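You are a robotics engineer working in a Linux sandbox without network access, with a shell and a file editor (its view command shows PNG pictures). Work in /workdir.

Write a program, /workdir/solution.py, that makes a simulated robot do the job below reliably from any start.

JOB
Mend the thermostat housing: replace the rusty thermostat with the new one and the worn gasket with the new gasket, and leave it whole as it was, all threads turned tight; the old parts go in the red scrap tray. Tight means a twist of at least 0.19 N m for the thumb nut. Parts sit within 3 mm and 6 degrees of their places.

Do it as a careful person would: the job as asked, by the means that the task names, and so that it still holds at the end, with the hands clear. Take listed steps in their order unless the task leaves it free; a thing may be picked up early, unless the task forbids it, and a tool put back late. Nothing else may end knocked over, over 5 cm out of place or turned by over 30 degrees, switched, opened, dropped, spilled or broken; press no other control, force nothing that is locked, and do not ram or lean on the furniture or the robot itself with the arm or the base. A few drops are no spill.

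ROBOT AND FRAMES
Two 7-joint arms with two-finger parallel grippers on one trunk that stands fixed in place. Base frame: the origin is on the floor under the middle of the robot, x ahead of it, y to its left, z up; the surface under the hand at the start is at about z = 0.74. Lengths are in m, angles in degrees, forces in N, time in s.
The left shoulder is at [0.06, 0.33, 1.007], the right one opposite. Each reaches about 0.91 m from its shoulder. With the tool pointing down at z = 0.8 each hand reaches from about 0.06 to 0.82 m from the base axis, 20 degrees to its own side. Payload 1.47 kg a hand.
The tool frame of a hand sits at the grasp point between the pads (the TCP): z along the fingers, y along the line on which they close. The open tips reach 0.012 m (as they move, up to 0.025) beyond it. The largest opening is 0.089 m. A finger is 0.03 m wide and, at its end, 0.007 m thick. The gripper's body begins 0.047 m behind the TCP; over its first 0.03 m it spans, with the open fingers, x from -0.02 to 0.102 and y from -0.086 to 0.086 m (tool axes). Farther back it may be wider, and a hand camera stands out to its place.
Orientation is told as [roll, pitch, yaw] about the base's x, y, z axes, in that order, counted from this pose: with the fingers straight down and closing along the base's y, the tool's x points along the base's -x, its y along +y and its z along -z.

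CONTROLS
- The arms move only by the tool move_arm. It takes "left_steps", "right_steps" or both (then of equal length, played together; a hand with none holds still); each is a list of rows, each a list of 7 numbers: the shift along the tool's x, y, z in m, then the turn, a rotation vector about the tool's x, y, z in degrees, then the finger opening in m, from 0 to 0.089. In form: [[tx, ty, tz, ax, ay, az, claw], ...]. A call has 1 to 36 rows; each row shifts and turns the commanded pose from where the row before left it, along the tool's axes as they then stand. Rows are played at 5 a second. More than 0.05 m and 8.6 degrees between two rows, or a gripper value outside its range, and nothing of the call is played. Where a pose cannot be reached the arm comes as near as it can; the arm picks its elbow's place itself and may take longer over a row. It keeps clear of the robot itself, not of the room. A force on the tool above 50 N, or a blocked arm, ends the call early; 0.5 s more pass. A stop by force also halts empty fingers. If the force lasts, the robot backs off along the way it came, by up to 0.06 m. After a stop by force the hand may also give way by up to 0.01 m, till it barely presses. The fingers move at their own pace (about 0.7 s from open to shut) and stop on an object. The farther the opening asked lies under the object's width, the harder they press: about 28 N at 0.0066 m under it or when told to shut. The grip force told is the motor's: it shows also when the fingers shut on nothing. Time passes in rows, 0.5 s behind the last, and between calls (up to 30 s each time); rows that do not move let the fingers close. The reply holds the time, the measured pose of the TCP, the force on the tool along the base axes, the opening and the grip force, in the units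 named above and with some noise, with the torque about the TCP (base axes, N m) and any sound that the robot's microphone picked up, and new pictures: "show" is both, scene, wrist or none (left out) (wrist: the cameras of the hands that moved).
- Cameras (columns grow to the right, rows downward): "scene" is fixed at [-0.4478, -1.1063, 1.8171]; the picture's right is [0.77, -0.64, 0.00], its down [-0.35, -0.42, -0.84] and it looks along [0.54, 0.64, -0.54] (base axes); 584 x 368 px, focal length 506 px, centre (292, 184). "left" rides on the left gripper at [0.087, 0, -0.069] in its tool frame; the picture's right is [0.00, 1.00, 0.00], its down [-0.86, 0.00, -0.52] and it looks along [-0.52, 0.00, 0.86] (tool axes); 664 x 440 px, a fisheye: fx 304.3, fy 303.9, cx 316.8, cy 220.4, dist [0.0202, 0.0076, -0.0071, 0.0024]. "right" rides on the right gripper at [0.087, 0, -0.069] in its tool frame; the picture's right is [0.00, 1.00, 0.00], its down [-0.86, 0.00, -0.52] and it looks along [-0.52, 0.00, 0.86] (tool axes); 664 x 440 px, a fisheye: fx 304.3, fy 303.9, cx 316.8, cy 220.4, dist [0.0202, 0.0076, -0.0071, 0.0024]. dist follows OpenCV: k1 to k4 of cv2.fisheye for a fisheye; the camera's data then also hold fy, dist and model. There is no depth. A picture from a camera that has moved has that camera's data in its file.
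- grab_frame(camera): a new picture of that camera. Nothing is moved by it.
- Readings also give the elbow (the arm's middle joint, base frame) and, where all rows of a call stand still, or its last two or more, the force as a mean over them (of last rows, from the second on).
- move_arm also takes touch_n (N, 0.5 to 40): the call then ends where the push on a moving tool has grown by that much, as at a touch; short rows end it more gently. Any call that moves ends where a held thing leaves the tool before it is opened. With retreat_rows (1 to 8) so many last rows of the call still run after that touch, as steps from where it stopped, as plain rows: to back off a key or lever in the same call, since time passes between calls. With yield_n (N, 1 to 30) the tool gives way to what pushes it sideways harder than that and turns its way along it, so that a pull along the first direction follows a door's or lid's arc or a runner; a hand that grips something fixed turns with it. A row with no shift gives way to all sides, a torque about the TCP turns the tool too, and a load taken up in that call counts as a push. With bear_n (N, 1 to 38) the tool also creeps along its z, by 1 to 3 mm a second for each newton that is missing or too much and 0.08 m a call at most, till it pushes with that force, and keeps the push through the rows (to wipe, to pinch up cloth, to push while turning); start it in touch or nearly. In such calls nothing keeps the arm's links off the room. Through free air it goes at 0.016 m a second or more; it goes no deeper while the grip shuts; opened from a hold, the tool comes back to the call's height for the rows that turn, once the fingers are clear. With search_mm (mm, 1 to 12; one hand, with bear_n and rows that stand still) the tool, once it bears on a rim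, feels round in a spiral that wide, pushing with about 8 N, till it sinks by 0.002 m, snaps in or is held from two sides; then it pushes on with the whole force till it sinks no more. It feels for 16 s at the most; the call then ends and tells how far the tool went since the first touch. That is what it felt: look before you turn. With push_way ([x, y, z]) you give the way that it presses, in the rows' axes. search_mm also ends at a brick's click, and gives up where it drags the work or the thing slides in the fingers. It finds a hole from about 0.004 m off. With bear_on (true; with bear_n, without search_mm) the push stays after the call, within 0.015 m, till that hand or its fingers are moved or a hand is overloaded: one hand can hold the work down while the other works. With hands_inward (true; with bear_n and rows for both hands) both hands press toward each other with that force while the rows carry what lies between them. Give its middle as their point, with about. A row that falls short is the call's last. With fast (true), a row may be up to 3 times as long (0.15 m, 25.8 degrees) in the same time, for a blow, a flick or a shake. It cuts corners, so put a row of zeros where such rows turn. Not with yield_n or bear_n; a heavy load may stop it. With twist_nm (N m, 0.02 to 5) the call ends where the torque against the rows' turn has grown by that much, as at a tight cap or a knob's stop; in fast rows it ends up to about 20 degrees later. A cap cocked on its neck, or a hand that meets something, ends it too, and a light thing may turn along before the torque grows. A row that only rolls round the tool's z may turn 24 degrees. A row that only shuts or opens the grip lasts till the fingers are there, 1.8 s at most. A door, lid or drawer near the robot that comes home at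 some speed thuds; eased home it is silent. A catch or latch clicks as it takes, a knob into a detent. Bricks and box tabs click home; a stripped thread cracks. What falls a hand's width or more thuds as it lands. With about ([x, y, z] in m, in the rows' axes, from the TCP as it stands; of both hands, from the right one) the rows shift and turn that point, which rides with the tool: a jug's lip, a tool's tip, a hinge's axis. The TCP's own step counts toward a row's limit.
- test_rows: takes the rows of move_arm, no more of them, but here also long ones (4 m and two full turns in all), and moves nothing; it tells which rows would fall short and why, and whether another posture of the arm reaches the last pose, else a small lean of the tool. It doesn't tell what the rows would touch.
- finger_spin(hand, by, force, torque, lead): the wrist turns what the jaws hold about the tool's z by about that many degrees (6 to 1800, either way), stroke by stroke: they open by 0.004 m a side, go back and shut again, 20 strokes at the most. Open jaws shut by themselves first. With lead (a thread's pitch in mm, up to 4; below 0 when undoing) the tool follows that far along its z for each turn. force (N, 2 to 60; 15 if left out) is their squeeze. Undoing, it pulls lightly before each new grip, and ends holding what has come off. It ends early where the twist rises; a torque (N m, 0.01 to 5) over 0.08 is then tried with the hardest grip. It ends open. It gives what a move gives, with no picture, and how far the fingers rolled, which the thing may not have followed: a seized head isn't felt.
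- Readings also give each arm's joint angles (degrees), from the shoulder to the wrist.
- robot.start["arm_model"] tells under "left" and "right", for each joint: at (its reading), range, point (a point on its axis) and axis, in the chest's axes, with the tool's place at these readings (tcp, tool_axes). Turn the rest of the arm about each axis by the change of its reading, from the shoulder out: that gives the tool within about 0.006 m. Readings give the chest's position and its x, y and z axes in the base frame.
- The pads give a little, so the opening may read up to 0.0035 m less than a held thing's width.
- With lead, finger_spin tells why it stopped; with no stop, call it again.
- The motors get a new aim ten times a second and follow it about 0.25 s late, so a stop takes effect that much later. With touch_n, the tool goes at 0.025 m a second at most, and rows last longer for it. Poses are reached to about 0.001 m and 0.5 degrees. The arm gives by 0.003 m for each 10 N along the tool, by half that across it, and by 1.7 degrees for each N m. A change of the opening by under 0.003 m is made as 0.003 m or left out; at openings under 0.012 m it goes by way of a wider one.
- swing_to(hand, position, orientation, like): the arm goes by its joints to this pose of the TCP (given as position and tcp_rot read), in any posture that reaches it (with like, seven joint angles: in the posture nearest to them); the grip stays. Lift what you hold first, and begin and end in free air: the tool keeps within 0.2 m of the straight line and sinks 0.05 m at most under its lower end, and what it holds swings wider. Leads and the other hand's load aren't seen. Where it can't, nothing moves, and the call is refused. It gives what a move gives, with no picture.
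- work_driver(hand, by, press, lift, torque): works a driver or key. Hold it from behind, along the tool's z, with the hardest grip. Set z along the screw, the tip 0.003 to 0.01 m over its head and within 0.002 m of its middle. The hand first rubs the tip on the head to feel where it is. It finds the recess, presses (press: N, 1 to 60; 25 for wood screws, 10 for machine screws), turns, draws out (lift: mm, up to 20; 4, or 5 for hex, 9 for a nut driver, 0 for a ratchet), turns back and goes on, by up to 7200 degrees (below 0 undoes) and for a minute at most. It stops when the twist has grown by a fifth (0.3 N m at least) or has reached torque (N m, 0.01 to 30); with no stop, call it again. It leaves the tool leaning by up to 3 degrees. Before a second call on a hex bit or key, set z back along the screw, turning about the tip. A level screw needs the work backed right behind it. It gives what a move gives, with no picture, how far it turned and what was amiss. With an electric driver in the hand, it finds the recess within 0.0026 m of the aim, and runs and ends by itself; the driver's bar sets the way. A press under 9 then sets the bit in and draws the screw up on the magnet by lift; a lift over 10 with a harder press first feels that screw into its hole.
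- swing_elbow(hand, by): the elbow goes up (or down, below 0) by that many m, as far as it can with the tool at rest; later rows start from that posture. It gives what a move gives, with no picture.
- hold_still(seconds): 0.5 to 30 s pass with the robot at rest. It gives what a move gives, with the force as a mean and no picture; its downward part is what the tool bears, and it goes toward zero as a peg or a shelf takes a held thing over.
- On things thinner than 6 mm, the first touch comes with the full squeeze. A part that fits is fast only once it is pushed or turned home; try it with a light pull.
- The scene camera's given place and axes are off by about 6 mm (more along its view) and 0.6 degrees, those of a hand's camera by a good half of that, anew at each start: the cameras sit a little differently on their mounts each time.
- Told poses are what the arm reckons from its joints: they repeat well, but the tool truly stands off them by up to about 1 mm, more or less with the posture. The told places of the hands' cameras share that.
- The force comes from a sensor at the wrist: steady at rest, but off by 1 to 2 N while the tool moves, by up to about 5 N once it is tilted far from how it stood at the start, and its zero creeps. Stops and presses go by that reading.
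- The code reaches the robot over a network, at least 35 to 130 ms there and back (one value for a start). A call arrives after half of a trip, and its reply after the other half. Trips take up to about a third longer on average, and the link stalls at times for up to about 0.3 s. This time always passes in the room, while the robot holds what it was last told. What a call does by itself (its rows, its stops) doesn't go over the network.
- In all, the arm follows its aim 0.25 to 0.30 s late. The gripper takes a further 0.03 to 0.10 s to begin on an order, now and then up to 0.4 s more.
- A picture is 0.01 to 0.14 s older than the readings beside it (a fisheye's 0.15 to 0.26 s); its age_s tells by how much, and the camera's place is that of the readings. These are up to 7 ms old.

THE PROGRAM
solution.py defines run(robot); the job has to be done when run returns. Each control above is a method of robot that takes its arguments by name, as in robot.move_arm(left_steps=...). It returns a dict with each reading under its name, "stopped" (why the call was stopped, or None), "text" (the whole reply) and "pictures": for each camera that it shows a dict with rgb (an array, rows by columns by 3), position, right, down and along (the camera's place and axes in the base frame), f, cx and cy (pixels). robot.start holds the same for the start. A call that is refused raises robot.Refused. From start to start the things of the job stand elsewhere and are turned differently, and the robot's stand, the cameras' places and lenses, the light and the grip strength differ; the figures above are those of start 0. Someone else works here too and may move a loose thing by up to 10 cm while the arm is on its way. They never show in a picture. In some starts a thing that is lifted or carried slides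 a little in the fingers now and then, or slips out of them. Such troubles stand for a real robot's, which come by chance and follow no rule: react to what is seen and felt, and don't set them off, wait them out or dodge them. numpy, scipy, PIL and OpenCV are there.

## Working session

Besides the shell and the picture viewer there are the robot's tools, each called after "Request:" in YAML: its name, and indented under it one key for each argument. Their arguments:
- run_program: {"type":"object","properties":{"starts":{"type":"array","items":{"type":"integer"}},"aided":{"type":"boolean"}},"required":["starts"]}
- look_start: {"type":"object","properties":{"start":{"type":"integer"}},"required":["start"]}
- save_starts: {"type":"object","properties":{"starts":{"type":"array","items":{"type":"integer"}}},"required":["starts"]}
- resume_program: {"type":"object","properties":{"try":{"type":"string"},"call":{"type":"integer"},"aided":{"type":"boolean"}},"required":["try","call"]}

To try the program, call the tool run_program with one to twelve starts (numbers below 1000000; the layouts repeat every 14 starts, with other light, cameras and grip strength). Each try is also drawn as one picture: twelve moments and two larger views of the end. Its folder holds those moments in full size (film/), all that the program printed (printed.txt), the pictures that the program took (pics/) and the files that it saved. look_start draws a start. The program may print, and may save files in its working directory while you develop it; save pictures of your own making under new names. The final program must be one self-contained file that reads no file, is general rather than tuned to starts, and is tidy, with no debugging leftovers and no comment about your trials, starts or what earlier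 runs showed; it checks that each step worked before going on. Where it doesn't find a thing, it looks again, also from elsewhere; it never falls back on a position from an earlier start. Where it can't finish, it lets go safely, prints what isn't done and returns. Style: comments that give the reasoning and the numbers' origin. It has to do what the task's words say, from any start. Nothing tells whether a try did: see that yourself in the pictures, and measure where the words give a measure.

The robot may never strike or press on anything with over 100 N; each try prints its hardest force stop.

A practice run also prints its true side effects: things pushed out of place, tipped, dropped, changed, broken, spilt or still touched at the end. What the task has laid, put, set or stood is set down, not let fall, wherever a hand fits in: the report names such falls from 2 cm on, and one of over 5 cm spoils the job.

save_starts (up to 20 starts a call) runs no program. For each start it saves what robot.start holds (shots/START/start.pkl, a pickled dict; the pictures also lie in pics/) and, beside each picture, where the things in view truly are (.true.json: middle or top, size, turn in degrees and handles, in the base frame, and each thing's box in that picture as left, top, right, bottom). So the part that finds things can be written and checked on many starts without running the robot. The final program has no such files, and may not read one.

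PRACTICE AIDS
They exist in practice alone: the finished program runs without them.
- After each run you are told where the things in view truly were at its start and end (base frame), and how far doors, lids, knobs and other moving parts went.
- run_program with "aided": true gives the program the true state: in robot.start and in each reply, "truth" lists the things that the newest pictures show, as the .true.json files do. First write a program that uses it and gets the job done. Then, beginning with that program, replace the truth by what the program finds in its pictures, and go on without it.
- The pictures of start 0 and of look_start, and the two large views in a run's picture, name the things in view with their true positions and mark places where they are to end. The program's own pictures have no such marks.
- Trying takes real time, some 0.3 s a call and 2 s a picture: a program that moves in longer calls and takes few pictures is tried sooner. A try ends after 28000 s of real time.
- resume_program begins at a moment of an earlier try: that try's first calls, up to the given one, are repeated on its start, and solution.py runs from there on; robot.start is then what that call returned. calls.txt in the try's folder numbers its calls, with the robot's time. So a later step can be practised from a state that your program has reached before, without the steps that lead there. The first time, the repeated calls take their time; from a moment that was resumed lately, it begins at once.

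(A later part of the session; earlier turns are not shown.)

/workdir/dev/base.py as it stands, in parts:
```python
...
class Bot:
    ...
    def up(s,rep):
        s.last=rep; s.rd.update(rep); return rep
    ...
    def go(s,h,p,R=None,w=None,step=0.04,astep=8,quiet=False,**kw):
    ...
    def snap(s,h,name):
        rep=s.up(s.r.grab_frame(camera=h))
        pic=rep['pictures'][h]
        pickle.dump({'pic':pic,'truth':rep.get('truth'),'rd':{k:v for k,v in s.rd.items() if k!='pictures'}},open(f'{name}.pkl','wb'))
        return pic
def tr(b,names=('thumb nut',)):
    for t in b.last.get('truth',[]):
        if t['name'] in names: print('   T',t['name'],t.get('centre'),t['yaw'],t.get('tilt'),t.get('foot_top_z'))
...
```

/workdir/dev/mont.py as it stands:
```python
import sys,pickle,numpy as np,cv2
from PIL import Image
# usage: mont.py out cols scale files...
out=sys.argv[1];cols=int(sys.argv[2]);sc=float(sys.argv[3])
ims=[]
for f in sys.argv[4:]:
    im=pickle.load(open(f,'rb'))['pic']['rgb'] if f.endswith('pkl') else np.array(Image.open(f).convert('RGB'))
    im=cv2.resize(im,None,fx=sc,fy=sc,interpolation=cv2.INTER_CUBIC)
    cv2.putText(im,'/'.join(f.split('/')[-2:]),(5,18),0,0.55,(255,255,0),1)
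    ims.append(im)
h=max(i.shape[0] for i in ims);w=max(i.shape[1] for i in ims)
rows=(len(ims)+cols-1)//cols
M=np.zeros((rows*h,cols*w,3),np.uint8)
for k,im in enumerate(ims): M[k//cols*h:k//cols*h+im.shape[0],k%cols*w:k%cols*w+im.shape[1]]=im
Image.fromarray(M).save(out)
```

View /tmp/m.png

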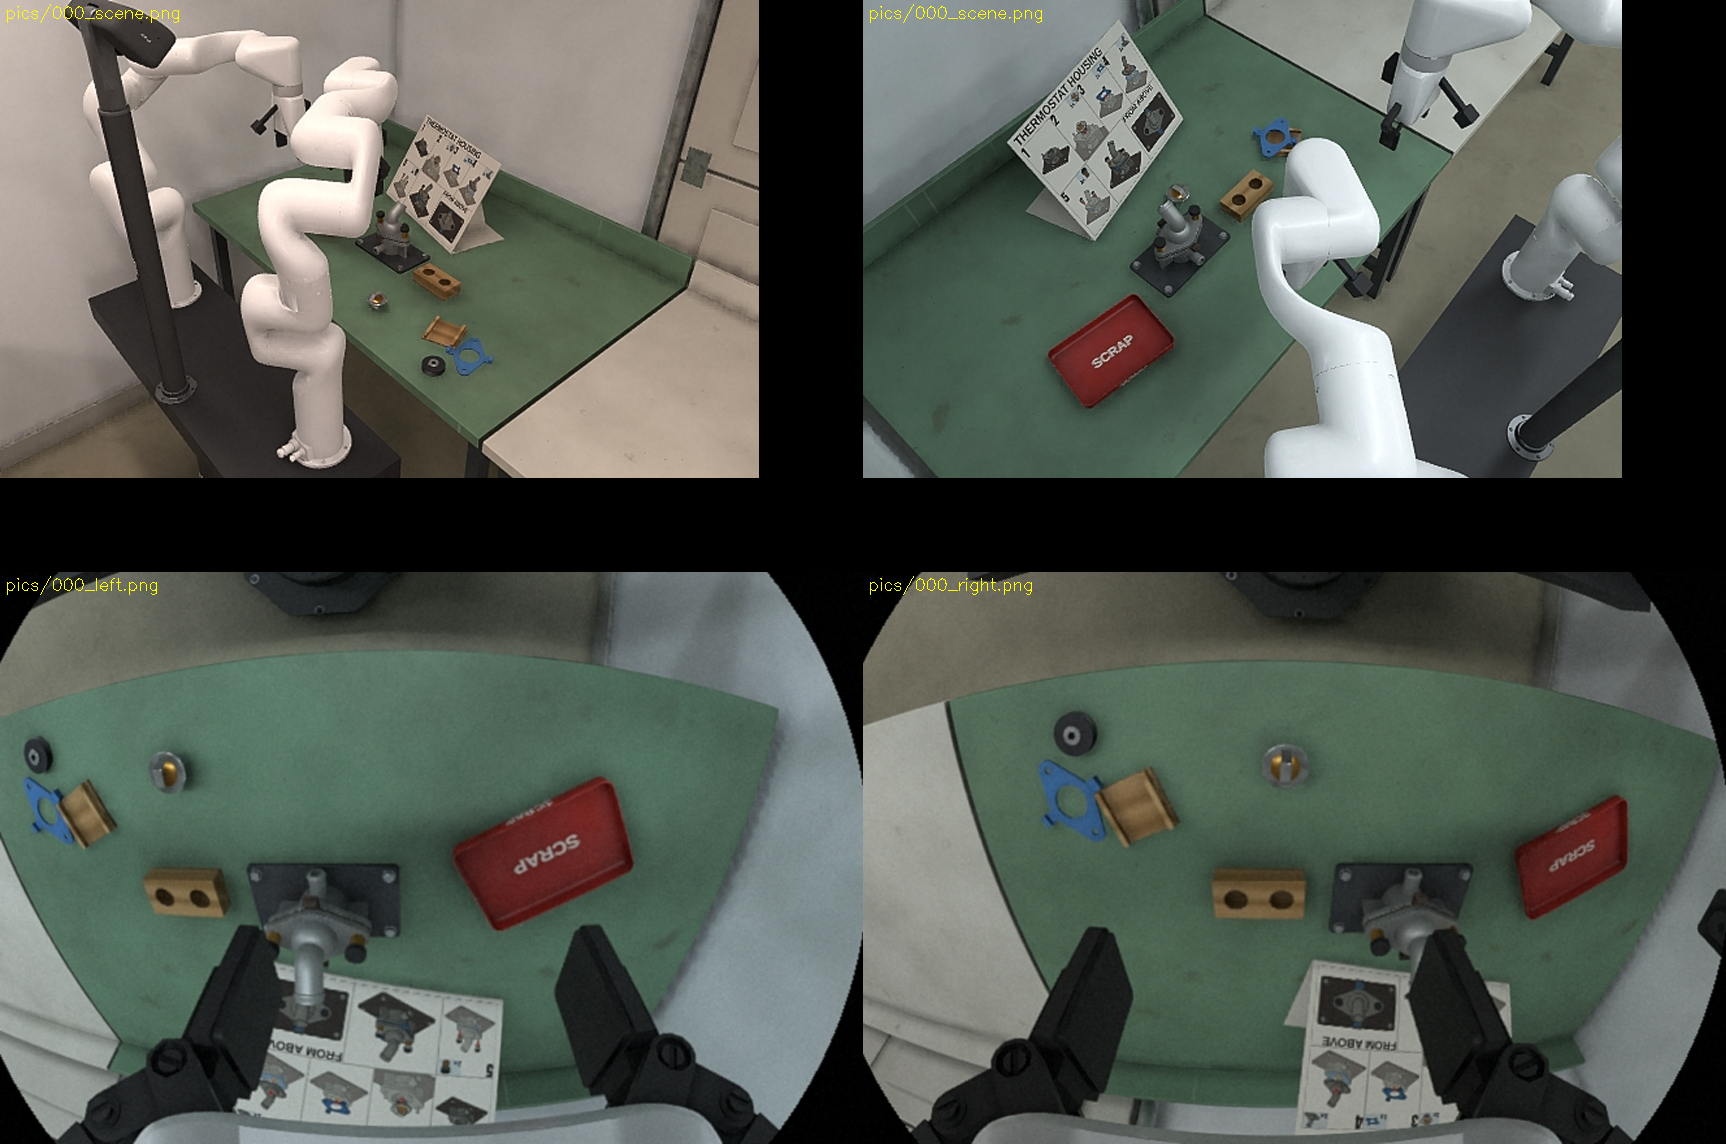

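```bash
cd /workdir; python dev/mont.py /tmp/m.png 3 1.0 runs/008_start0/{g0,g3,g5,o0,o1,o3,n0,n1,n3}.pkl
```

```text
(no output)
```

View /tmp/m.png

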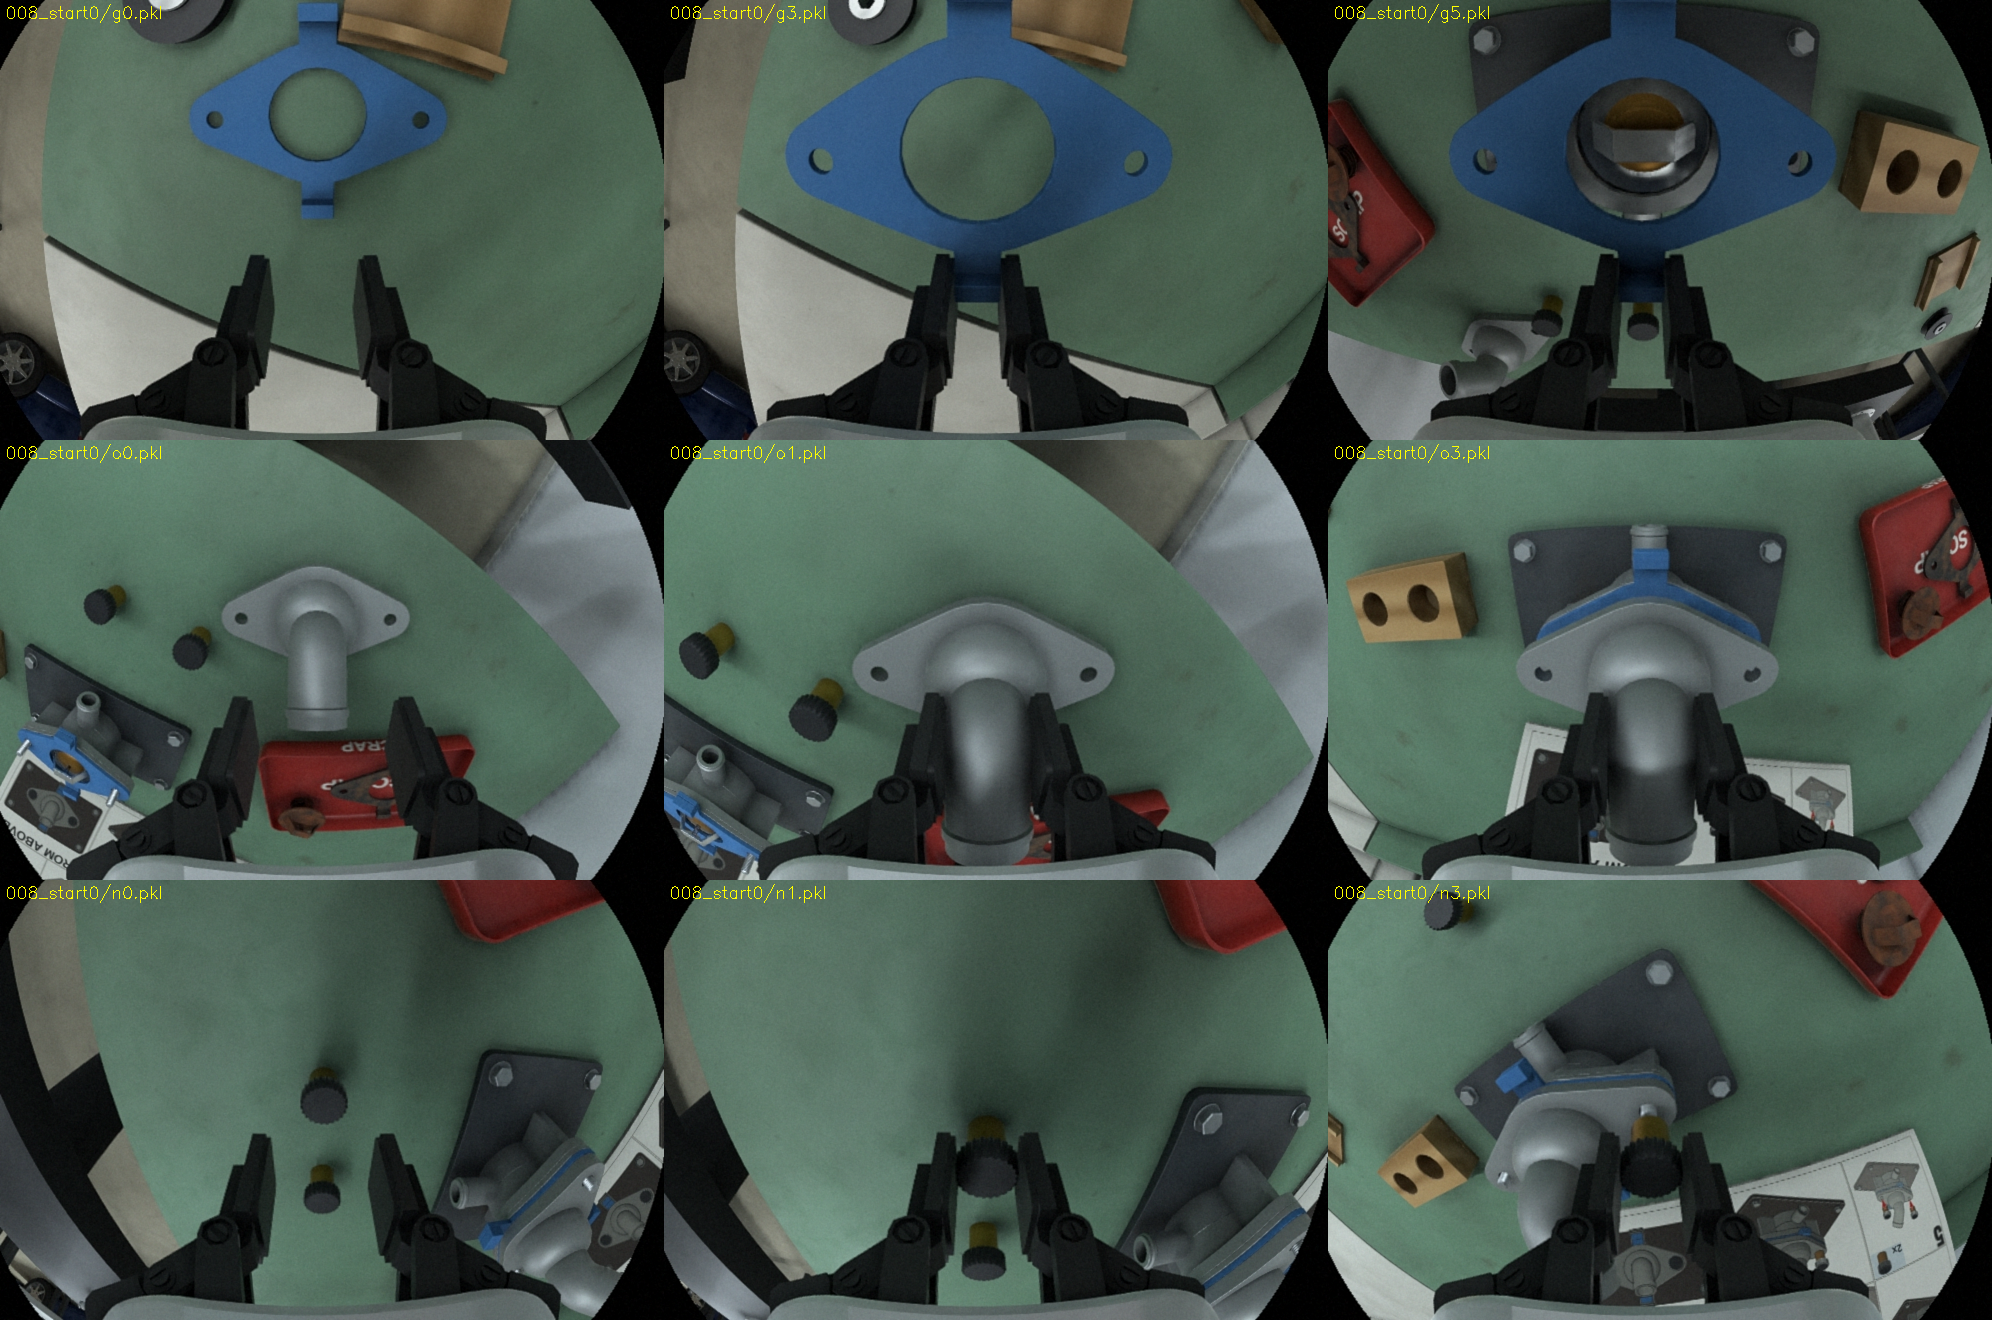

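```bash
cd /workdir; tail -15 runs/008_start0/calls.txt; tail -32 runs/008_start0/printed.txt | cut -c1-420
cat dev/base.py > solution.py; cat >> solution.py <<'EOF'
def run(robot):
    b=Bot(robot); h='left'; t0=time.time()
    print(robot.start['text'])
    def show(rep,tag):
        print(tag,rep['t'],rep[h+'_position'],rep[h+'_tcp_rot'],'F',rep[h+'_force'],'T',rep[h+'_torque'],'w',rep[h+'_width'],'J7',rep[h+'_joint angles'][6],rep["left joints allow a turn about the tool's z of"] if "left joints allow a turn about the tool's z of" in rep else None,(rep['stopped'] or '')[:90],round(time.time()-t0))
    def mv(rows,tag,**kw):
        rep=b.up(robot.move_arm(**{h+'_steps':[[float(v) for v in r] for r in rows]},**kw)); show(rep,tag); return rep
    def roll(a,w,lead=0.0):
        n=int(np.ceil(abs(a)/23.9)); return [[0,0,lead*a/n/360,0,0,a/n,w]]*n
    mv([[0,0,0.003,0,0,0,0]],'back')
    total=0
    for k in range(10):
        j7=b.rd[h+'_joint angles'][6]
        mv([[0,0,0,0,0,0,0.034]]+roll(-(165-j7),0.034)+[[0,0,0,0,0,0,0.0]],'rewind')
        j7=b.rd[h+'_joint angles'][6]
        rep=mv(roll(j7+165,0.0,0.00125),'turn',twist_nm=0.1); tr(b)
        total+=j7-b.rd[h+'_joint angles'][6]; print('total',total)
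        if rep['stopped']: break
    rep=b.up(robot.hold_still(seconds=0.5)); show(rep,'hold'); print(rep['text'])
    b.snap(h,'a')
    for k in range(12):
        rep=mv([[0,0,0,0,0,2,0]]+[[0,0,0,0,0,0,0]]*2,'tight')
        if abs(rep[h+'_torque'][2])>0.3: break
    print(rep['text'])
    mv([[0,0,0,0,0,0,0.04]],'open')
    tr(b)
EOF
```

```text
220 667.1 s move_arm
221 669.3 s move_arm
222 669.3 s grab_frame
223 670.9 s move_arm
224 671.0 s grab_frame
225 671.8 s move_arm
226 674.3 s move_arm
227 674.3 s grab_frame
228 675.1 s move_arm
229 676.2 s hold_still
230 677.2 s move_arm
231 678.2 s move_arm
232 679.2 s move_arm
233 679.9 s move_arm
234 681.0 s hold_still
go left [0.48   0.1995 0.786 ] [  0.   0. -90.] err [ 0.3  0.5 -0.2] [ 0.3 -0.1 -0. ] F [-0.2, -0.4, 0.3] w 0.0403  J [44.0, 14.3, -26.1, 134.8, 11.0, 32.7, 99.3] wr [  0.365 287.261] 664.5
grip left 0.0 0.0259 27.5 [-0.5, -0.4, 1.1] None
   T thumb nut [0.481, 0.2, 0.756] 67.0 1 [0.74, 0.772]
   T thumb nut [0.48, 0.119, 0.756] -165.0 0 [0.74, 0.772]
go left [0.48   0.1995 0.92  ] [  0.   0. -90.] err [0.4 0.3 0.3] [ 0.3 -0.1 -0. ] F [-0.2, -0.5, -0.3] w 0.0259  J [45.6, -2.8, -27.9, 127.9, -2.0, 54.7, 108.8] wr [  0.397 287.261] 667.1
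go left [0.645 0.174 0.92 ] [  0.   0. -30.] err [ 0.3 -1.2 -0.1] [ 0.2 -0.1  0.1] F [-0.4, -0.8, -0.2] w 0.0259  J [38.5, 32.1, -30.8, 85.5, 16.9, 67.1, 155.0] wr [  0.553 344.931] 669.3
   T thumb nut [0.646, 0.173, 0.89] 127.0 1 [0.874, 0.906]
   T thumb nut [0.48, 0.119, 0.756] -165.0 0 [0.74, 0.772]
go left [0.645 0.174 0.88 ] [  0.   0. -30.] err [ 0.2  0.3 -0.1] [ 0.2 -0.  -0.1] F [-0.2, -0.6, -0.1] w 0.0259  J [39.6, 34.6, -31.7, 89.0, 19.5, 62.0, 153.2] wr [  0.543 344.931] 670.9
   T thumb nut [0.646, 0.174, 0.85] 127.0 1 [0.834, 0.866]
   T thumb nut [0.48, 0.119, 0.756] -165.0 0 [0.74, 0.772]
go left [0.645 0.174 0.88 ] [  0.   0. -30.] err [0.4 0.  0.1] [ 0.2 -0.1 -0.1] F [-0.1, -0.7, -0.3] w 0.0259  J [39.6, 34.6, -31.6, 89.0, 19.5, 62.0, 153.2] wr [  0.543 344.931] 671.8
128.55909085273743
go left [0.645 0.174 0.86 ] [  0.   0. -30.] err [-0.6  0.4 11.5] [ 0.2 -0.  -0.1] F [-0.6, -0.2, 0.5] w 0.0259 stopped in row 10 (left hand): the force on the tool changed by as muc J [39.5, 35.0, -31.4, 89.7, 19.8, 60.9, 152.9] wr [  0.539 344.931] 674.3
   T thumb nut [0.645, 0.174, 0.841] 127.0 0 [0.825, 0.857]
   T thumb nut [0.48, 0.119, 0.756] -165.0 0 [0.74, 0.772]
go left [0.6444 0.1744 0.87  ] [  0.2   0.1 -30.1] err [ 0.1 -0.1  1.5] [-0.   0.   0.1] F [-3.6, 0.7, 3.0] w 0.0259  J [39.4, 35.1, -31.4, 89.6, 19.8, 61.0, 153.0] wr [  0.54  344.859] 675.1
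hold err [ 0.1 -0.1  1.5] [-0.   0.   0.1] [-3.54, 0.68, 2.8] [0.06, 0.03, 0.0]
{'stopped': None, 't': 677.2, 'left_position': [0.6448, 0.1745, 0.8713], 'left_tcp_rot': [0.1, 0.3, -78.0], 'left_force': [-4.3, 1.1, 2.7], 'left_torque': [0.08, -0.12, 0.04], 'left_width': 0.0259, 'left_gripper_force': 28.4, 'left_joint angles': [32.8, 33.2, -22.6, 89.9, 13.7, 59.8, 108.6], "left joints allow a turn about the tool's z of": [320.0, -80.0]}
   T thumb nut [0.645, 0.174, 0.841] 79.0 0 [0.825, 0.857]
   T thumb nut [0.48, 0.119, 0.756] -165.0 0 [0.74, 0.772]
{'stopped': None, 't': 678.2, 'left_position': [0.645, 0.1743, 0.8713], 'left_tcp_rot': [0.1, 0.3, -125.7], 'left_force': [-3.6, 0.8, 2.0], 'left_torque': [0.1, -0.07, 0.03], 'left_width': 0.0259, 'left_gripper_force': 27.7, 'left_joint angles': [26.0, 31.8, -13.8, 90.3, 8.2, 58.7, 64.2], "left joints allow a turn about the tool's z of": [270.0, -130.0]}
   T thumb nut [0.645, 0.174, 0.841] 31.0 0 [0.825, 0.857]
   T thumb nut [0.48, 0.119, 0.756] -165.0 0 [0.74, 0.772]
{'stopped': None, 't': 679.2, 'left_position': [0.6451, 0.174, 0.871], 'left_tcp_rot': [-0.1, 0.3, -174.1], 'left_force': [-0.9, 0.0, 2.4], 'left_torque': [0.07, -0.02, 0.0], 'left_width': 0.0259, 'left_gripper_force': 27.1, 'left_joint angles': [19.0, 31.1, -5.0, 90.5, 2.8, 58.2, 19.1], "left joints allow a turn about the tool's z of": [220.0, -180.0]}
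   T thumb nut [0.645, 0.174, 0.841] -17.0 0 [0.825, 0.857]
   T thumb nut [0.48, 0.119, 0.756] -165.0 0 [0.74, 0.772]
go left [0.6451 0.174  0.874 ] [-1.000e-01  3.000e-01 -1.741e+02] err [ 0.   0.  -2.9] [-0.1 -0.   0.1] F [1.5, -1.0, -3.3] w 0.0259  J [19.0, 31.1, -5.0, 90.6, 2.9, 58.1, 19.2] wr [  0.541 200.874] 679.9
hold err [ 0.   0.  -2.9] [ 0.  -0.   0.1] [0.87, -0.81, -4.07] [0.06, -0.06, -0.02]
   T thumb nut [0.645, 0.174, 0.841] -17.0 0 [0.825, 0.857]
   T thumb nut [0.48, 0.119, 0.756] -165.0 0 [0.74, 0.772]
144.23446106910706
```

Request:
resume_program:
  try: "runs/008_start0"
  call: 233
  aided: true

```text
start 0: the program ran to its end; ended at 741 s after 28 calls; force stops 0; side effects: none; picture: runs/009_start0/film.png
truly, at the start (base frame, m): new thermostat middle [0.439, -0.057, 0.763], turned 178.0 degrees; new gasket middle [0.487, -0.345, 0.746], turned -150.0 degrees; water outlet middle [0.65, 0.12, 0.855], turned -90.0 degrees; thumb nut middle [0.645, 0.174, 0.834], turned -90.0 degrees; thumb nut middle [0.645, 0.066, 0.834], turned -90.0 degrees; worn gasket middle [0.645, 0.12, 0.81], turned -90.0 degrees; red scrap tray top [0.567, 0.419, 0.744], turned -60.0 degrees; red scrap tray middle [0.567, 0.419, 0.752], turned -60.0 degrees; ribbed board middle [0.499, -0.25, 0.748], turned -69.0 degrees; drilled block middle [0.625, -0.09, 0.756], turned -90.0 degrees
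truly, at the end (base frame, m): new gasket middle [0.644, 0.12, 0.81], turned 90.0 degrees; water outlet middle [0.649, 0.12, 0.855], turned -90.0 degrees; thumb nut middle [0.645, 0.174, 0.835], turned 101.0 degrees; rusty thermostat middle [0.629, 0.373, 0.767], turned -90.0 degrees; worn gasket middle [0.557, 0.449, 0.75], turned -60.0 degrees; red scrap tray top [0.567, 0.419, 0.744], turned -60.0 degrees; belt pulley middle [0.393, -0.318, 0.749], turned -71.0 degrees; thermostat leaflet middle [0.91, 0.178, 0.873], turned -103.0 degrees; red scrap tray middle [0.567, 0.419, 0.752], turned -60.0 degrees; drilled block middle [0.625, -0.09, 0.756], turned -90.0 degrees; ribbed board middle [0.499, -0.25, 0.748], turned -69.0 degrees
.0, -145.6] F [-0.3, -0.6, 2.8] T [0.1, 0.02, 0.03] w 0.0259 J7 45.0 [250.0, -150.0]  74
tight 729.4 [0.6457, 0.1746, 0.864] [0.5, 0.0, -147.7] F [-0.4, -0.2, 2.9] T [0.07, -0.02, 0.03] w 0.0259 J7 43.0 [250.0, -150.0]  77
tight 730.5 [0.6457, 0.1745, 0.864] [0.5, 0.0, -149.5] F [-0.7, 0.1, 2.8] T [0.08, -0.06, 0.02] w 0.0259 J7 41.3 [250.0, -160.0]  80
tight 731.7 [0.6457, 0.1745, 0.864] [0.5, 0.0, -151.5] F [-0.3, 0.3, 2.8] T [0.06, -0.01, 0.02] w 0.0259 J7 39.5 [240.0, -160.0]  84
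tight 732.9 [0.6457, 0.1745, 0.864] [0.5, 0.0, -153.5] F [-0.5, 0.0, 2.9] T [0.06, -0.05, 0.03] w 0.0259 J7 37.6 [240.0, -160.0]  87
tight 734.1 [0.6458, 0.1745, 0.864] [0.5, 0.0, -155.7] F [0.3, -0.6, 0.8] T [0.06, -0.03, 0.0] w 0.0259 J7 35.6 [240.0, -160.0]  90
tight 735.3 [0.6458, 0.1745, 0.864] [0.5, 0.0, -157.7] F [0.1, -0.6, 0.4] T [0.06, -0.01, 0.01] w 0.0259 J7 33.7 [240.0, -160.0]  94
tight 736.5 [0.6458, 0.1744, 0.864] [0.5, 0.0, -159.6] F [-0.1, -0.4, 0.2] T [0.07, -0.04, 0.03] w 0.0259 J7 32.0 [240.0, -170.0]  97
tight 737.6 [0.6458, 0.1744, 0.864] [0.5, 0.0, -161.7] F [-0.1, 0.0, 0.2] T [0.04, -0.05, 0.02] w 0.0259 J7 30.0 [230.0, -170.0]  100
tight 738.8 [0.6458, 0.1744, 0.864] [0.5, 0.0, -163.6] F [-0.1, -0.1, 0.6] T [0.04, -0.02, 0.02] w 0.0259 J7 28.2 [230.0, -170.0]  104
tight 740.0 [0.6458, 0.1744, 0.864] [0.5, 0.0, -165.7] F [-0.2, -0.5, 0.4] T [0.07, -0.02, 0.03] w 0.0259 J7 26.2 [230.0, -170.0]  108
t: 740.0
left_position: [0.6458, 0.1744, 0.864]
left_tcp_rot: [0.5, 0.0, -165.7]
left_force: [-0.2, -0.5, 0.4]
left_mean force: [-0.11, -0.55, 0.42]
left_torque: [0.07, -0.02, 0.03]
left_width: 0.0259
left_gripper_force: 27.6
left_joint angles: [20.0, 31.8, -6.5, 90.9, 4.6, 57.3, 26.2]
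left_elbow: [0.2488, 0.268, 1.229]
right_position: [0.3495, -0.3291, 0.9994]
right_tcp_rot: [-0.1, 0.1, -90.2]
right_force: [0.1, 0.2, -0.3]
right_mean force: [-0.02, 0.01, -0.32]
right_torque: [-0.04, 0.03, 0.01]
right_width: 0.0304
right_gripper_force: 0.1
right_joint angles: [47.1, -47.8, -35.2, 142.8, -25.6, 80.3, -63.4]
right_elbow: [-0.0459, -0.4891, 1.2361]
left joints allow a turn about the tool's z of: [230.0, -170.0]
chest position: [-0.0001, -0.0001, 1.0069]
chest axes: [[1.0, 0.0, 0.0], [0.0, 1.0, 0.0], [0.0, 0.0, 1.0]]
open 741.0 [0.6459, 0.1744, 0.864] [0.5, 0.0, -165.7] F [0.1, -0.5, 0.5] T [0.08, 0.0, 0.01] w 0.0395 J7 26.2 [230.0, -170.0]  109
   T thumb nut [0.645, 0.174, 0.835] 101.0 0 [0.819, 0.851]
   T thumb nut [0.48, 0.119, 0.756] -165.0 0 [0.74, 0.772]
```

```bash
cd /workdir; grep -E "^(rewind|turn|total|back|hold|   T thumb nut \[0.64)" runs/009_start0/printed.txt | cut -c1-300; tail -30 runs/009_start0/calls.txt | head -18
```

```text
back 680.7 [0.6454, 0.1744, 0.871] [-0.1, 0.3, -174.0] F [-1.4, -0.1, 1.3] T [0.08, 0.0, -0.02] w 0.0259 J7 19.2 [220.0, -180.0]  1
rewind 683.9 [0.6454, 0.1738, 0.8699] [0.2, -0.1, -27.9] F [-0.1, -0.8, 0.2] T [0.07, -0.09, 0.04] w 0.0255 J7 155.6 [360.0, -30.0]  4
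turn 687.5 [0.6454, 0.1743, 0.869] [0.0, -0.3, 11.2] F [-0.7, -0.4, 0.4] T [0.03, -0.05, 0.02] w 0.0255 J7 -143.7 [50.0, -350.0]  10
   T thumb nut [0.645, 0.174, 0.84] 22.0 0 [0.824, 0.856]
total 299.29999999999995
rewind 691.9 [0.6455, 0.1738, 0.8688] [0.1, 0.2, -39.9] F [-0.4, -0.6, 0.3] T [0.08, -0.04, 0.03] w 0.0259 J7 143.9 [360.0, -50.0]  14
turn 695.5 [0.6454, 0.1742, 0.8677] [0.0, -0.2, 11.2] F [-0.9, -0.4, 0.4] T [0.1, -0.04, 0.03] w 0.0255 J7 -143.4 [50.0, -350.0]  19
   T thumb nut [0.645, 0.174, 0.839] 73.0 0 [0.823, 0.855]
total 586.5999999999999
rewind 699.9 [0.6457, 0.1738, 0.8671] [0.0, 0.1, -40.5] F [0.5, -0.6, 0.2] T [0.06, -0.02, 0.03] w 0.0259 J7 143.5 [350.0, -50.0]  23
turn 703.0 [0.6455, 0.1742, 0.8659] [0.0, -0.2, 10.9] F [-0.9, 0.0, 0.1] T [0.12, -0.02, 0.01] w 0.0259 J7 -144.2 [50.0, -350.0]  27
   T thumb nut [0.645, 0.174, 0.838] 125.0 0 [0.822, 0.854]
total 874.3
rewind 707.4 [0.6452, 0.1737, 0.8666] [-0.1, -0.2, -40.0] F [-0.9, -0.8, 1.1] T [0.05, 0.0, 0.03] w 0.0255 J7 143.2 [360.0, -50.0]  32
turn 711.0 [0.6456, 0.1742, 0.8656] [0.0, -0.1, 11.9] F [-0.8, -0.4, 2.4] T [0.07, 0.01, 0.01] w 0.0255 J7 -142.9 [50.0, -350.0]  38
   T thumb nut [0.645, 0.174, 0.837] 177.0 0 [0.821, 0.853]
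total 1160.4
rewind 715.4 [0.6454, 0.1738, 0.8656] [0.2, 0.0, -40.2] F [-1.3, -0.4, 2.4] T [0.1, -0.01, 0.01] w 0.0255 J7 143.6 [360.0, -50.0]  43
turn 718.6 [0.6452, 0.1739, 0.8644] [0.0, -0.2, 10.9] F [-0.9, 0.2, 2.5] T [0.05, -0.02, -0.01] w 0.0255 J7 -144.2 [50.0, -350.0]  50
   T thumb nut [0.645, 0.174, 0.836] -132.0 0 [0.82, 0.852]
total 1448.2
rewind 723.0 [0.6453, 0.174, 0.8632] [0.0, -0.2, -39.6] F [0.3, -1.4, 0.5] T [0.05, -0.05, 0.04] w 0.0259 J7 144.3 [360.0, -50.0]  57
turn 724.7 [0.6456, 0.1746, 0.864] [0.5, 0.0, -141.5] F [-0.2, 0.3, 0.4] T [-0.03, -0.04, 0.02] w 0.0259 J7 48.8 [250.0, -150.0] stopped in row 6 (left hand): the torque grew by the amount asked; the commanded pose is n 63
   T thumb nut [0.645, 0.174, 0.835] 125.0 0 [0.819, 0.851]
total 1543.7
hold 725.7 [0.6456, 0.1746, 0.864] [0.5, 0.0, -141.5] F [-0.7, 0.4, 0.9] T [0.01, -0.05, 0.03] w 0.0259 J7 48.8 None  65
   T thumb nut [0.645, 0.174, 0.835] 101.0 0 [0.819, 0.851]
232 679.2 s move_arm
233 679.9 s move_arm
234 680.7 s move_arm
235 683.9 s move_arm
236 687.5 s move_arm
237 691.9 s move_arm
238 695.5 s move_arm
239 699.9 s move_arm
240 703.0 s move_arm
241 707.4 s move_arm
242 711.0 s move_arm
243 715.4 s move_arm
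244 718.6 s move_arm
245 723.0 s move_arm
246 724.7 s move_arm
247 725.7 s hold_still
248 725.8 s grab_frame
249 727.0 s move_arm
```

```bash
cd /workdir; cat dev/base.py > solution.py; cat >> solution.py <<'EOF'
def run(robot):
    b=Bot(robot); h='left'; t0=time.time()
    def show(rep,tag):
        print(tag,rep['t'],rep[h+'_position'],rep[h+'_tcp_rot'],'F',rep[h+'_force'],'T',rep[h+'_torque'],'w',rep[h+'_width'],'J7',rep[h+'_joint angles'][6],(rep['stopped'] or '')[:60],[(t['centre'][2],t['yaw']) for t in rep.get('truth',[]) if t['name']=='thumb nut' and t['centre'][2]>0.8],{k:v for k,v in rep.items() if 'sound' in k or 'heard' in k})
    def mv(rows,tag,**kw):
        rep=b.up(robot.move_arm(**{h+'_steps':[[float(v) for v in r] for r in rows]},**kw)); show(rep,tag); return rep
    def roll(a,w,lead=0.0,step=23.9):
        n=int(np.ceil(abs(a)/step)); return [[0,0,lead*a/n/360,0,0,a/n,w]]*n
    j7=b.rd[h+'_joint angles'][6]
    mv([[0,0,-0.008,0,0,0,0.034]]+roll(-(165-j7),0.034)+[[0,0,0.0045,0,0,0,0.034],[0,0,0,0,0,0,0.0]],'rewind')
    for k in range(3):
        j7=b.rd[h+'_joint angles'][6]
        rep=mv(roll(min(j7+165,214),0.0,0.00125,6),'turn',twist_nm=0.12)
        if rep['stopped']: break
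        j7=b.rd[h+'_joint angles'][6]
        mv([[0,0,-0.005,0,0,0,0.034]]+roll(-(165-j7),0.034)+[[0,0,0.005,0,0,0,0.034],[0,0,0,0,0,0,0.0]],'rewind')
    rep=b.up(robot.hold_still(seconds=0.5)); show(rep,'hold')
    b.snap(h,'a')
    for k in range(24):
        rep=mv([[0,0,0,0,0,3,0]],'tight')
        if 'crack' in rep['text']: print(rep['text'])
    mv([[0,0,0,0,0,0,0.04]],'open')
EOF
```

```text
(no output)
```

Request:
resume_program:
  try: "runs/009_start0"
  call: 261
  aided: true

```text
start 0: the program ran to its end; ended at 782 s after 31 calls; force stops 0; side effects: none; picture: runs/010_start0/film.png
truly, at the start (base frame, m): new thermostat middle [0.439, -0.057, 0.763], turned 178.0 degrees; new gasket middle [0.487, -0.345, 0.746], turned -150.0 degrees; water outlet middle [0.65, 0.12, 0.855], turned -90.0 degrees; thumb nut middle [0.645, 0.174, 0.834], turned -90.0 degrees; thumb nut middle [0.645, 0.066, 0.834], turned -90.0 degrees; worn gasket middle [0.645, 0.12, 0.81], turned -90.0 degrees; red scrap tray top [0.567, 0.419, 0.744], turned -60.0 degrees; red scrap tray middle [0.567, 0.419, 0.752], turned -60.0 degrees; ribbed board middle [0.499, -0.25, 0.748], turned -69.0 degrees; drilled block middle [0.625, -0.09, 0.756], turned -90.0 degrees
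truly, at the end (base frame, m): new gasket middle [0.644, 0.12, 0.81], turned 90.0 degrees; water outlet middle [0.649, 0.12, 0.855], turned -90.0 degrees; thumb nut middle [0.645, 0.174, 0.834], turned 100.0 degrees; thumb nut middle [0.48, 0.119, 0.756], turned -165.0 degrees; rusty thermostat middle [0.629, 0.373, 0.767], turned -90.0 degrees; worn gasket middle [0.557, 0.449, 0.75], turned -60.0 degrees; red scrap tray top [0.567, 0.419, 0.744], turned -60.0 degrees; belt pulley middle [0.393, -0.318, 0.749], turned -71.0 degrees; thermostat leaflet middle [0.91, 0.178, 0.873], turned -103.0 degrees; red scrap tray middle [0.567, 0.419, 0.752], turned -60.0 degrees; drilled block middle [0.625, -0.09, 0.756], turned -90.0 degrees; ribbed board middle [0.499, -0.25, 0.748], turned -69.0 degrees
4] F [-0.2, -0.5, 0.6] T [0.09, -0.01, 0.42] w 0.0255 J7 12.3  [(0.834, 104.0)] {}
tight 768.2 [0.6447, 0.1743, 0.8664] [0.2, -0.1, 175.4] F [-0.1, -0.9, 0.5] T [0.08, -0.02, 0.37] w 0.0259 J7 9.5  [(0.834, 102.0)] {}
tight 769.0 [0.6445, 0.1744, 0.8664] [0.2, -0.1, 172.1] F [-0.7, -0.9, 0.4] T [0.08, -0.01, 0.3] w 0.0259 J7 6.4  [(0.834, 102.0)] {}
tight 769.8 [0.6445, 0.1744, 0.8664] [0.2, -0.1, 169.3] F [0.2, -0.3, 0.2] T [0.05, 0.02, 0.37] w 0.0259 J7 3.8  [(0.834, 102.0)] {}
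tight 770.6 [0.6443, 0.1745, 0.8664] [0.2, -0.1, 166.2] F [-0.2, -0.2, 0.3] T [0.08, 0.01, 0.25] w 0.0259 J7 0.9  [(0.834, 102.0)] {}
tight 771.4 [0.6443, 0.1745, 0.8664] [0.2, -0.1, 163.0] F [-0.1, -0.7, 0.5] T [0.07, -0.04, 0.19] w 0.0255 J7 -2.0  [(0.834, 102.0)] {}
tight 772.1 [0.6444, 0.1746, 0.8664] [0.3, 0.1, 160.0] F [0.1, -0.6, 0.6] T [0.04, -0.01, 0.27] w 0.0255 J7 -4.9  [(0.834, 102.0)] {}
tight 772.9 [0.6443, 0.1746, 0.8664] [0.3, 0.1, 157.1] F [-0.3, -0.1, 0.4] T [0.06, -0.04, 0.37] w 0.0255 J7 -7.6  [(0.834, 102.0)] {}
tight 773.7 [0.6444, 0.1746, 0.8664] [0.3, 0.1, 154.3] F [-0.3, -0.6, 0.5] T [0.1, -0.03, 0.4] w 0.0255 J7 -10.3  [(0.834, 101.0)] {}
tight 774.5 [0.6444, 0.1746, 0.8664] [0.2, 0.1, 151.2] F [-0.3, -0.6, 0.4] T [0.07, -0.04, 0.3] w 0.0259 J7 -13.1  [(0.834, 101.0)] {}
tight 775.3 [0.6444, 0.1746, 0.8664] [0.2, 0.1, 148.2] F [0.1, -0.7, 0.5] T [0.1, 0.01, 0.32] w 0.0259 J7 -15.9  [(0.834, 101.0)] {}
tight 776.1 [0.6444, 0.1747, 0.8664] [0.2, 0.1, 145.1] F [0.0, -0.5, 0.5] T [0.06, 0.03, 0.34] w 0.0259 J7 -18.7  [(0.834, 101.0)] {}
tight 776.9 [0.6444, 0.1747, 0.8664] [0.2, 0.1, 142.1] F [-0.4, -0.6, 0.6] T [0.11, -0.07, 0.24] w 0.0259 J7 -21.6  [(0.834, 101.0)] {}
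tight 777.6 [0.6444, 0.1747, 0.8664] [0.2, 0.1, 138.9] F [0.0, -0.6, 0.5] T [0.12, 0.0, 0.24] w 0.0255 J7 -24.5  [(0.834, 101.0)] {}
tight 778.4 [0.6444, 0.1748, 0.8665] [0.1, 0.1, 135.9] F [-0.4, -0.6, 0.4] T [0.11, -0.08, 0.26] w 0.0255 J7 -27.3  [(0.834, 100.0)] {}
tight 779.2 [0.6444, 0.1748, 0.8666] [0.1, 0.1, 133.4] F [-0.4, -0.8, 0.2] T [0.05, 0.0, 0.37] w 0.0255 J7 -29.6  [(0.834, 100.0)] {}
tight 780.0 [0.6445, 0.1749, 0.8666] [0.1, 0.1, 130.4] F [-0.4, -0.4, 0.6] T [0.04, -0.05, 0.4] w 0.0255 J7 -32.4  [(0.834, 100.0)] {}
tight 780.8 [0.6442, 0.1751, 0.8666] [0.0, 0.0, 127.4] F [0.4, 2.0, 0.7] T [0.13, -0.03, 0.33] w 0.0259 J7 -35.1  [(0.834, 100.0)] {}
open 781.8 [0.6445, 0.1735, 0.8663] [0.5, 0.1, 126.4] F [0.2, -0.3, 0.1] T [0.06, 0.01, 0.0] w 0.0392 J7 -36.3  [(0.834, 100.0)] {}
```

```bash
cd /workdir; head -16 runs/010_start0/printed.txt | cut -c1-300
```

```text
rewind 744.0 [0.6451, 0.1743, 0.8671] [-0.1, -0.5, -26.9] F [-0.2, -0.7, 0.5] T [0.0, -0.04, 0.0] w 0.0255 J7 156.0  [(0.835, 101.0)] {}
turn 751.8 [0.6447, 0.1745, 0.8664] [0.1, 0.4, 119.3] F [0.6, -1.1, 0.4] T [0.02, 0.19, 0.02] w 0.0255 J7 -42.9  [(0.834, -113.0)] {}
rewind 755.4 [0.6452, 0.1738, 0.8671] [-0.1, -0.4, -32.8] F [-0.6, -0.9, 0.7] T [-0.01, 0.02, 0.03] w 0.0255 J7 150.6  [(0.834, -113.0)] {}
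turn 760.8 [0.6444, 0.1742, 0.8664] [0.3, -0.1, -161.7] F [-0.3, -1.7, 0.5] T [0.07, 0.04, -0.13] w 0.0255 J7 30.8 stopped in row 23 (left hand): the torque grew by the amount [(0.834, 119.0)] {}
hold 761.9 [0.6444, 0.1742, 0.8664] [0.3, -0.1, -161.5] F [0.0, -1.1, 0.6] T [0.06, 0.03, -0.06] w 0.0255 J7 31.0  [(0.834, 119.0)] {}
tight 762.7 [0.6444, 0.1742, 0.8664] [0.3, -0.1, -164.2] F [-0.3, -0.7, 0.6] T [0.04, -0.02, 0.15] w 0.0255 J7 28.4  [(0.834, 116.0)] {}
tight 763.5 [0.6444, 0.1742, 0.8664] [0.3, -0.1, -167.0] F [-0.1, -0.5, 0.3] T [0.04, -0.02, 0.19] w 0.0255 J7 25.9  [(0.834, 113.0)] {}
tight 764.3 [0.6444, 0.1742, 0.8664] [0.3, -0.1, -169.9] F [0.1, -0.3, 0.4] T [0.07, 0.04, 0.24] w 0.0255 J7 23.2  [(0.834, 110.0)] {}
tight 765.1 [0.6445, 0.1743, 0.8664] [0.3, -0.1, -172.9] F [0.0, -0.7, 0.4] T [0.08, 0.0, 0.32] w 0.0255 J7 20.3  [(0.834, 108.0)] {}
tight 765.9 [0.6447, 0.1743, 0.8664] [0.3, -0.1, -175.8] F [0.4, -0.8, 0.2] T [0.0, 0.03, 0.33] w 0.0255 J7 17.6  [(0.834, 106.0)] {}
tight 766.6 [0.6447, 0.1743, 0.8664] [0.3, -0.1, -178.5] F [0.4, -0.6, 0.4] T [0.0, 0.04, 0.37] w 0.0255 J7 15.1  [(0.834, 105.0)] {}
tight 767.4 [0.6447, 0.1743, 0.8664] [0.2, -0.1, 178.4] F [-0.2, -0.5, 0.6] T [0.09, -0.01, 0.42] w 0.0255 J7 12.3  [(0.834, 104.0)] {}
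tight 768.2 [0.6447, 0.1743, 0.8664] [0.2, -0.1, 175.4] F [-0.1, -0.9, 0.5] T [0.08, -0.02, 0.37] w 0.0259 J7 9.5  [(0.834, 102.0)] {}
tight 769.0 [0.6445, 0.1744, 0.8664] [0.2, -0.1, 172.1] F [-0.7, -0.9, 0.4] T [0.08, -0.01, 0.3] w 0.0259 J7 6.4  [(0.834, 102.0)] {}
tight 769.8 [0.6445, 0.1744, 0.8664] [0.2, -0.1, 169.3] F [0.2, -0.3, 0.2] T [0.05, 0.02, 0.37] w 0.0259 J7 3.8  [(0.834, 102.0)] {}
tight 770.6 [0.6443, 0.1745, 0.8664] [0.2, -0.1, 166.2] F [-0.2, -0.2, 0.3] T [0.08, 0.01, 0.25] w 0.0259 J7 0.9  [(0.834, 102.0)] {}
```

```bash
cd /workdir; tail -2 runs/010_start0/calls.txt; cat dev/base.py > solution.py; cat >> solution.py <<'EOF'
def run(robot):
    b=Bot(robot); h='left'; t0=time.time()
    def show(rep,tag):
        print(tag,rep['t'],rep[h+'_position'],rep[h+'_tcp_rot'],'F',rep[h+'_force'],'T',rep[h+'_torque'],'w',rep[h+'_width'],'J7',rep[h+'_joint angles'][6],(rep['stopped'] or '')[:160],[(t['centre'][2],t['yaw']) for t in rep.get('truth',[]) if t['name']=='thumb nut' and t['centre'][2]>0.8],{k:v for k,v in rep.items() if 'sound' in k or 'heard' in k or 'rolled' in k})
    def mv(rows,tag,**kw):
        rep=b.up(robot.move_arm(**{h+'_steps':[[float(v) for v in r] for r in rows]},**kw)); show(rep,tag); return rep
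    def roll(a,w,lead=0.0,step=23.9):
        n=int(np.ceil(abs(a)/step)); return [[0,0,lead*a/n/360,0,0,a/n,w]]*n
    b.go(h,[0.645,0.174,0.872],[0,0,100],w=0.034)
    b.go(h,[0.645,0.174,0.860],[0,0,100],w=0.034)
    mv([[0,0,0,0,0,0,0]],'close')
    for k in range(10):
        rep=mv([[0,0,0,0,0,3,0]],'tight')
        if 'crack' in rep['text']: print(rep['text'])
    mv([[0,0,0,0,0,0,0.034]],'open')
    rep=b.up(robot.finger_spin(hand=h,by=40,force=60,torque=1.5,lead=1.25)); show(rep,'spin'); print(rep['text'][-600:])
EOF
```

```text
291 780.8 s move_arm
292 781.8 s move_arm
```

Request:
resume_program:
  try: "runs/010_start0"
  call: 292
  aided: true

```text
start 0: the program ran to its end; ended at 800 s after 15 calls; force stops 0; side effects: stat outlet is still touched; picture: runs/011_start0/film.png
truly, at the start (base frame, m): new thermostat middle [0.439, -0.057, 0.763], turned 178.0 degrees; new gasket middle [0.487, -0.345, 0.746], turned -150.0 degrees; water outlet middle [0.65, 0.12, 0.855], turned -90.0 degrees; thumb nut middle [0.645, 0.174, 0.834], turned -90.0 degrees; thumb nut middle [0.645, 0.066, 0.834], turned -90.0 degrees; worn gasket middle [0.645, 0.12, 0.81], turned -90.0 degrees; red scrap tray top [0.567, 0.419, 0.744], turned -60.0 degrees; red scrap tray middle [0.567, 0.419, 0.752], turned -60.0 degrees; ribbed board middle [0.499, -0.25, 0.748], turned -69.0 degrees; drilled block middle [0.625, -0.09, 0.756], turned -90.0 degrees
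truly, at the end (base frame, m): new gasket middle [0.644, 0.12, 0.81], turned 90.0 degrees; water outlet middle [0.649, 0.12, 0.855], turned -90.0 degrees; thumb nut middle [0.645, 0.174, 0.834], turned 99.0 degrees; thumb nut middle [0.48, 0.119, 0.756], turned -165.0 degrees; rusty thermostat middle [0.629, 0.373, 0.767], turned -90.0 degrees; worn gasket middle [0.557, 0.449, 0.75], turned -60.0 degrees; red scrap tray top [0.567, 0.419, 0.744], turned -60.0 degrees; belt pulley middle [0.393, -0.318, 0.749], turned -71.0 degrees; thermostat leaflet middle [0.91, 0.178, 0.873], turned -103.0 degrees; red scrap tray middle [0.567, 0.419, 0.752], turned -60.0 degrees; drilled block middle [0.625, -0.09, 0.756], turned -90.0 degrees; ribbed board middle [0.499, -0.25, 0.748], turned -69.0 degrees
rr [-0.1  0.6 -0.2] [-0.1 -0.4  0.2] F [0.2, -0.5, 0.5] w 0.0343  J [5.5, 32.2, 11.7, 91.5, -7.4, 56.7, -60.3] wr [  0.539 114.931] 784.0
close 784.9 [0.6447, 0.1747, 0.8598] [-0.4, 0.2, 100.2] F [1.5, -0.9, 0.2] T [0.05, 0.0, 0.01] w 0.0259 J7 -60.3  [(0.834, 100.0)] {}
tight 785.7 [0.6448, 0.1749, 0.8597] [-0.3, 0.2, 97.5] F [-0.1, -0.2, 0.5] T [0.05, -0.01, 0.26] w 0.0259 J7 -62.9  [(0.834, 100.0)] {}
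tight 786.5 [0.6449, 0.1743, 0.8597] [-0.2, 0.1, 94.6] F [-0.3, -0.2, 0.5] T [0.06, 0.05, 0.2] w 0.0255 J7 -65.6  [(0.834, 100.0)] {}
tight 787.3 [0.6449, 0.1744, 0.8597] [-0.2, 0.1, 91.8] F [0.2, -0.5, 0.2] T [0.07, 0.07, 0.2] w 0.0255 J7 -68.2  [(0.834, 100.0)] {}
tight 788.1 [0.6449, 0.1745, 0.8597] [-0.2, 0.1, 88.7] F [-0.1, -0.1, 0.6] T [0.02, 0.01, 0.23] w 0.0252 J7 -71.1  [(0.834, 100.0)] {}
tight 789.0 [0.6449, 0.1746, 0.8597] [-0.3, -0.2, 85.7] F [0.7, 0.1, 0.5] T [0.09, 0.11, 0.33] w 0.0255 J7 -73.7  [(0.834, 99.0)] {}
tight 789.9 [0.645, 0.1749, 0.8597] [-0.3, -0.2, 82.8] F [1.6, 0.0, 0.4] T [0.09, 0.01, 0.36] w 0.0255 J7 -76.3  [(0.834, 99.0)] {}
tight 790.6 [0.6449, 0.1744, 0.8597] [-0.3, -0.2, 79.9] F [0.3, 0.0, 0.5] T [0.07, -0.09, 0.27] w 0.0255 J7 -79.0  [(0.834, 99.0)] {}
tight 791.4 [0.6449, 0.1741, 0.8597] [-0.3, -0.2, 76.8] F [-0.2, -0.3, 0.9] T [0.11, 0.0, 0.24] w 0.0259 J7 -81.9  [(0.834, 99.0)] {}
tight 792.2 [0.6449, 0.1743, 0.8597] [-0.3, -0.2, 73.5] F [0.3, -0.3, 0.3] T [0.05, 0.01, 0.23] w 0.0259 J7 -85.0  [(0.834, 99.0)] {}
tight 793.0 [0.6451, 0.1746, 0.8597] [-0.2, -0.2, 70.6] F [0.1, -0.4, 0.2] T [0.07, -0.02, 0.21] w 0.0255 J7 -87.7  [(0.834, 99.0)] {}
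open 794.0 [0.645, 0.1746, 0.8596] [-0.2, -0.2, 70.1] F [0.0, -0.4, 0.2] T [0.06, -0.02, 0.0] w 0.0339 J7 -88.2  [(0.834, 99.0)] {}
spin 799.9 [0.6467, 0.178, 0.8623] [-1.0, 0.0, 30.5] F [-0.1, 5.8, 4.7] T [-0.4, -0.11, 0.16] w 0.0381 J7 -125.9  [(0.834, 99.0)] {'fingers rolled': 40.0}
_gripper_force: 0.1
left_joint angles: [-5.4, 33.8, 24.7, 91.2, -15.2, 57.6, -125.9]
left_elbow: [0.2638, 0.3268, 1.2241]
right_position: [0.3496, -0.3292, 0.9995]
right_tcp_rot: [-0.1, 0.1, -90.2]
right_force: [0.3, 0.2, -0.4]
right_mean force: [0.11, 0.16, -0.44]
right_torque: [-0.04, 0.05, 0.01]
right_width: 0.0304
right_gripper_force: 0.1
right_joint angles: [47.1, -47.8, -35.2, 142.8, -25.6, 80.3, -63.4]
right_elbow: [-0.0461, -0.4881, 1.236]
chest position: [-0.0002, 0.0, 1.0069]
chest axes: [[1.0, 0.0, 0.0001], [0.0, 1.0, -0.0001], [-0.0001, 0.0001, 1.0]]
fingers rolled: 40.0
strokes: 1
```

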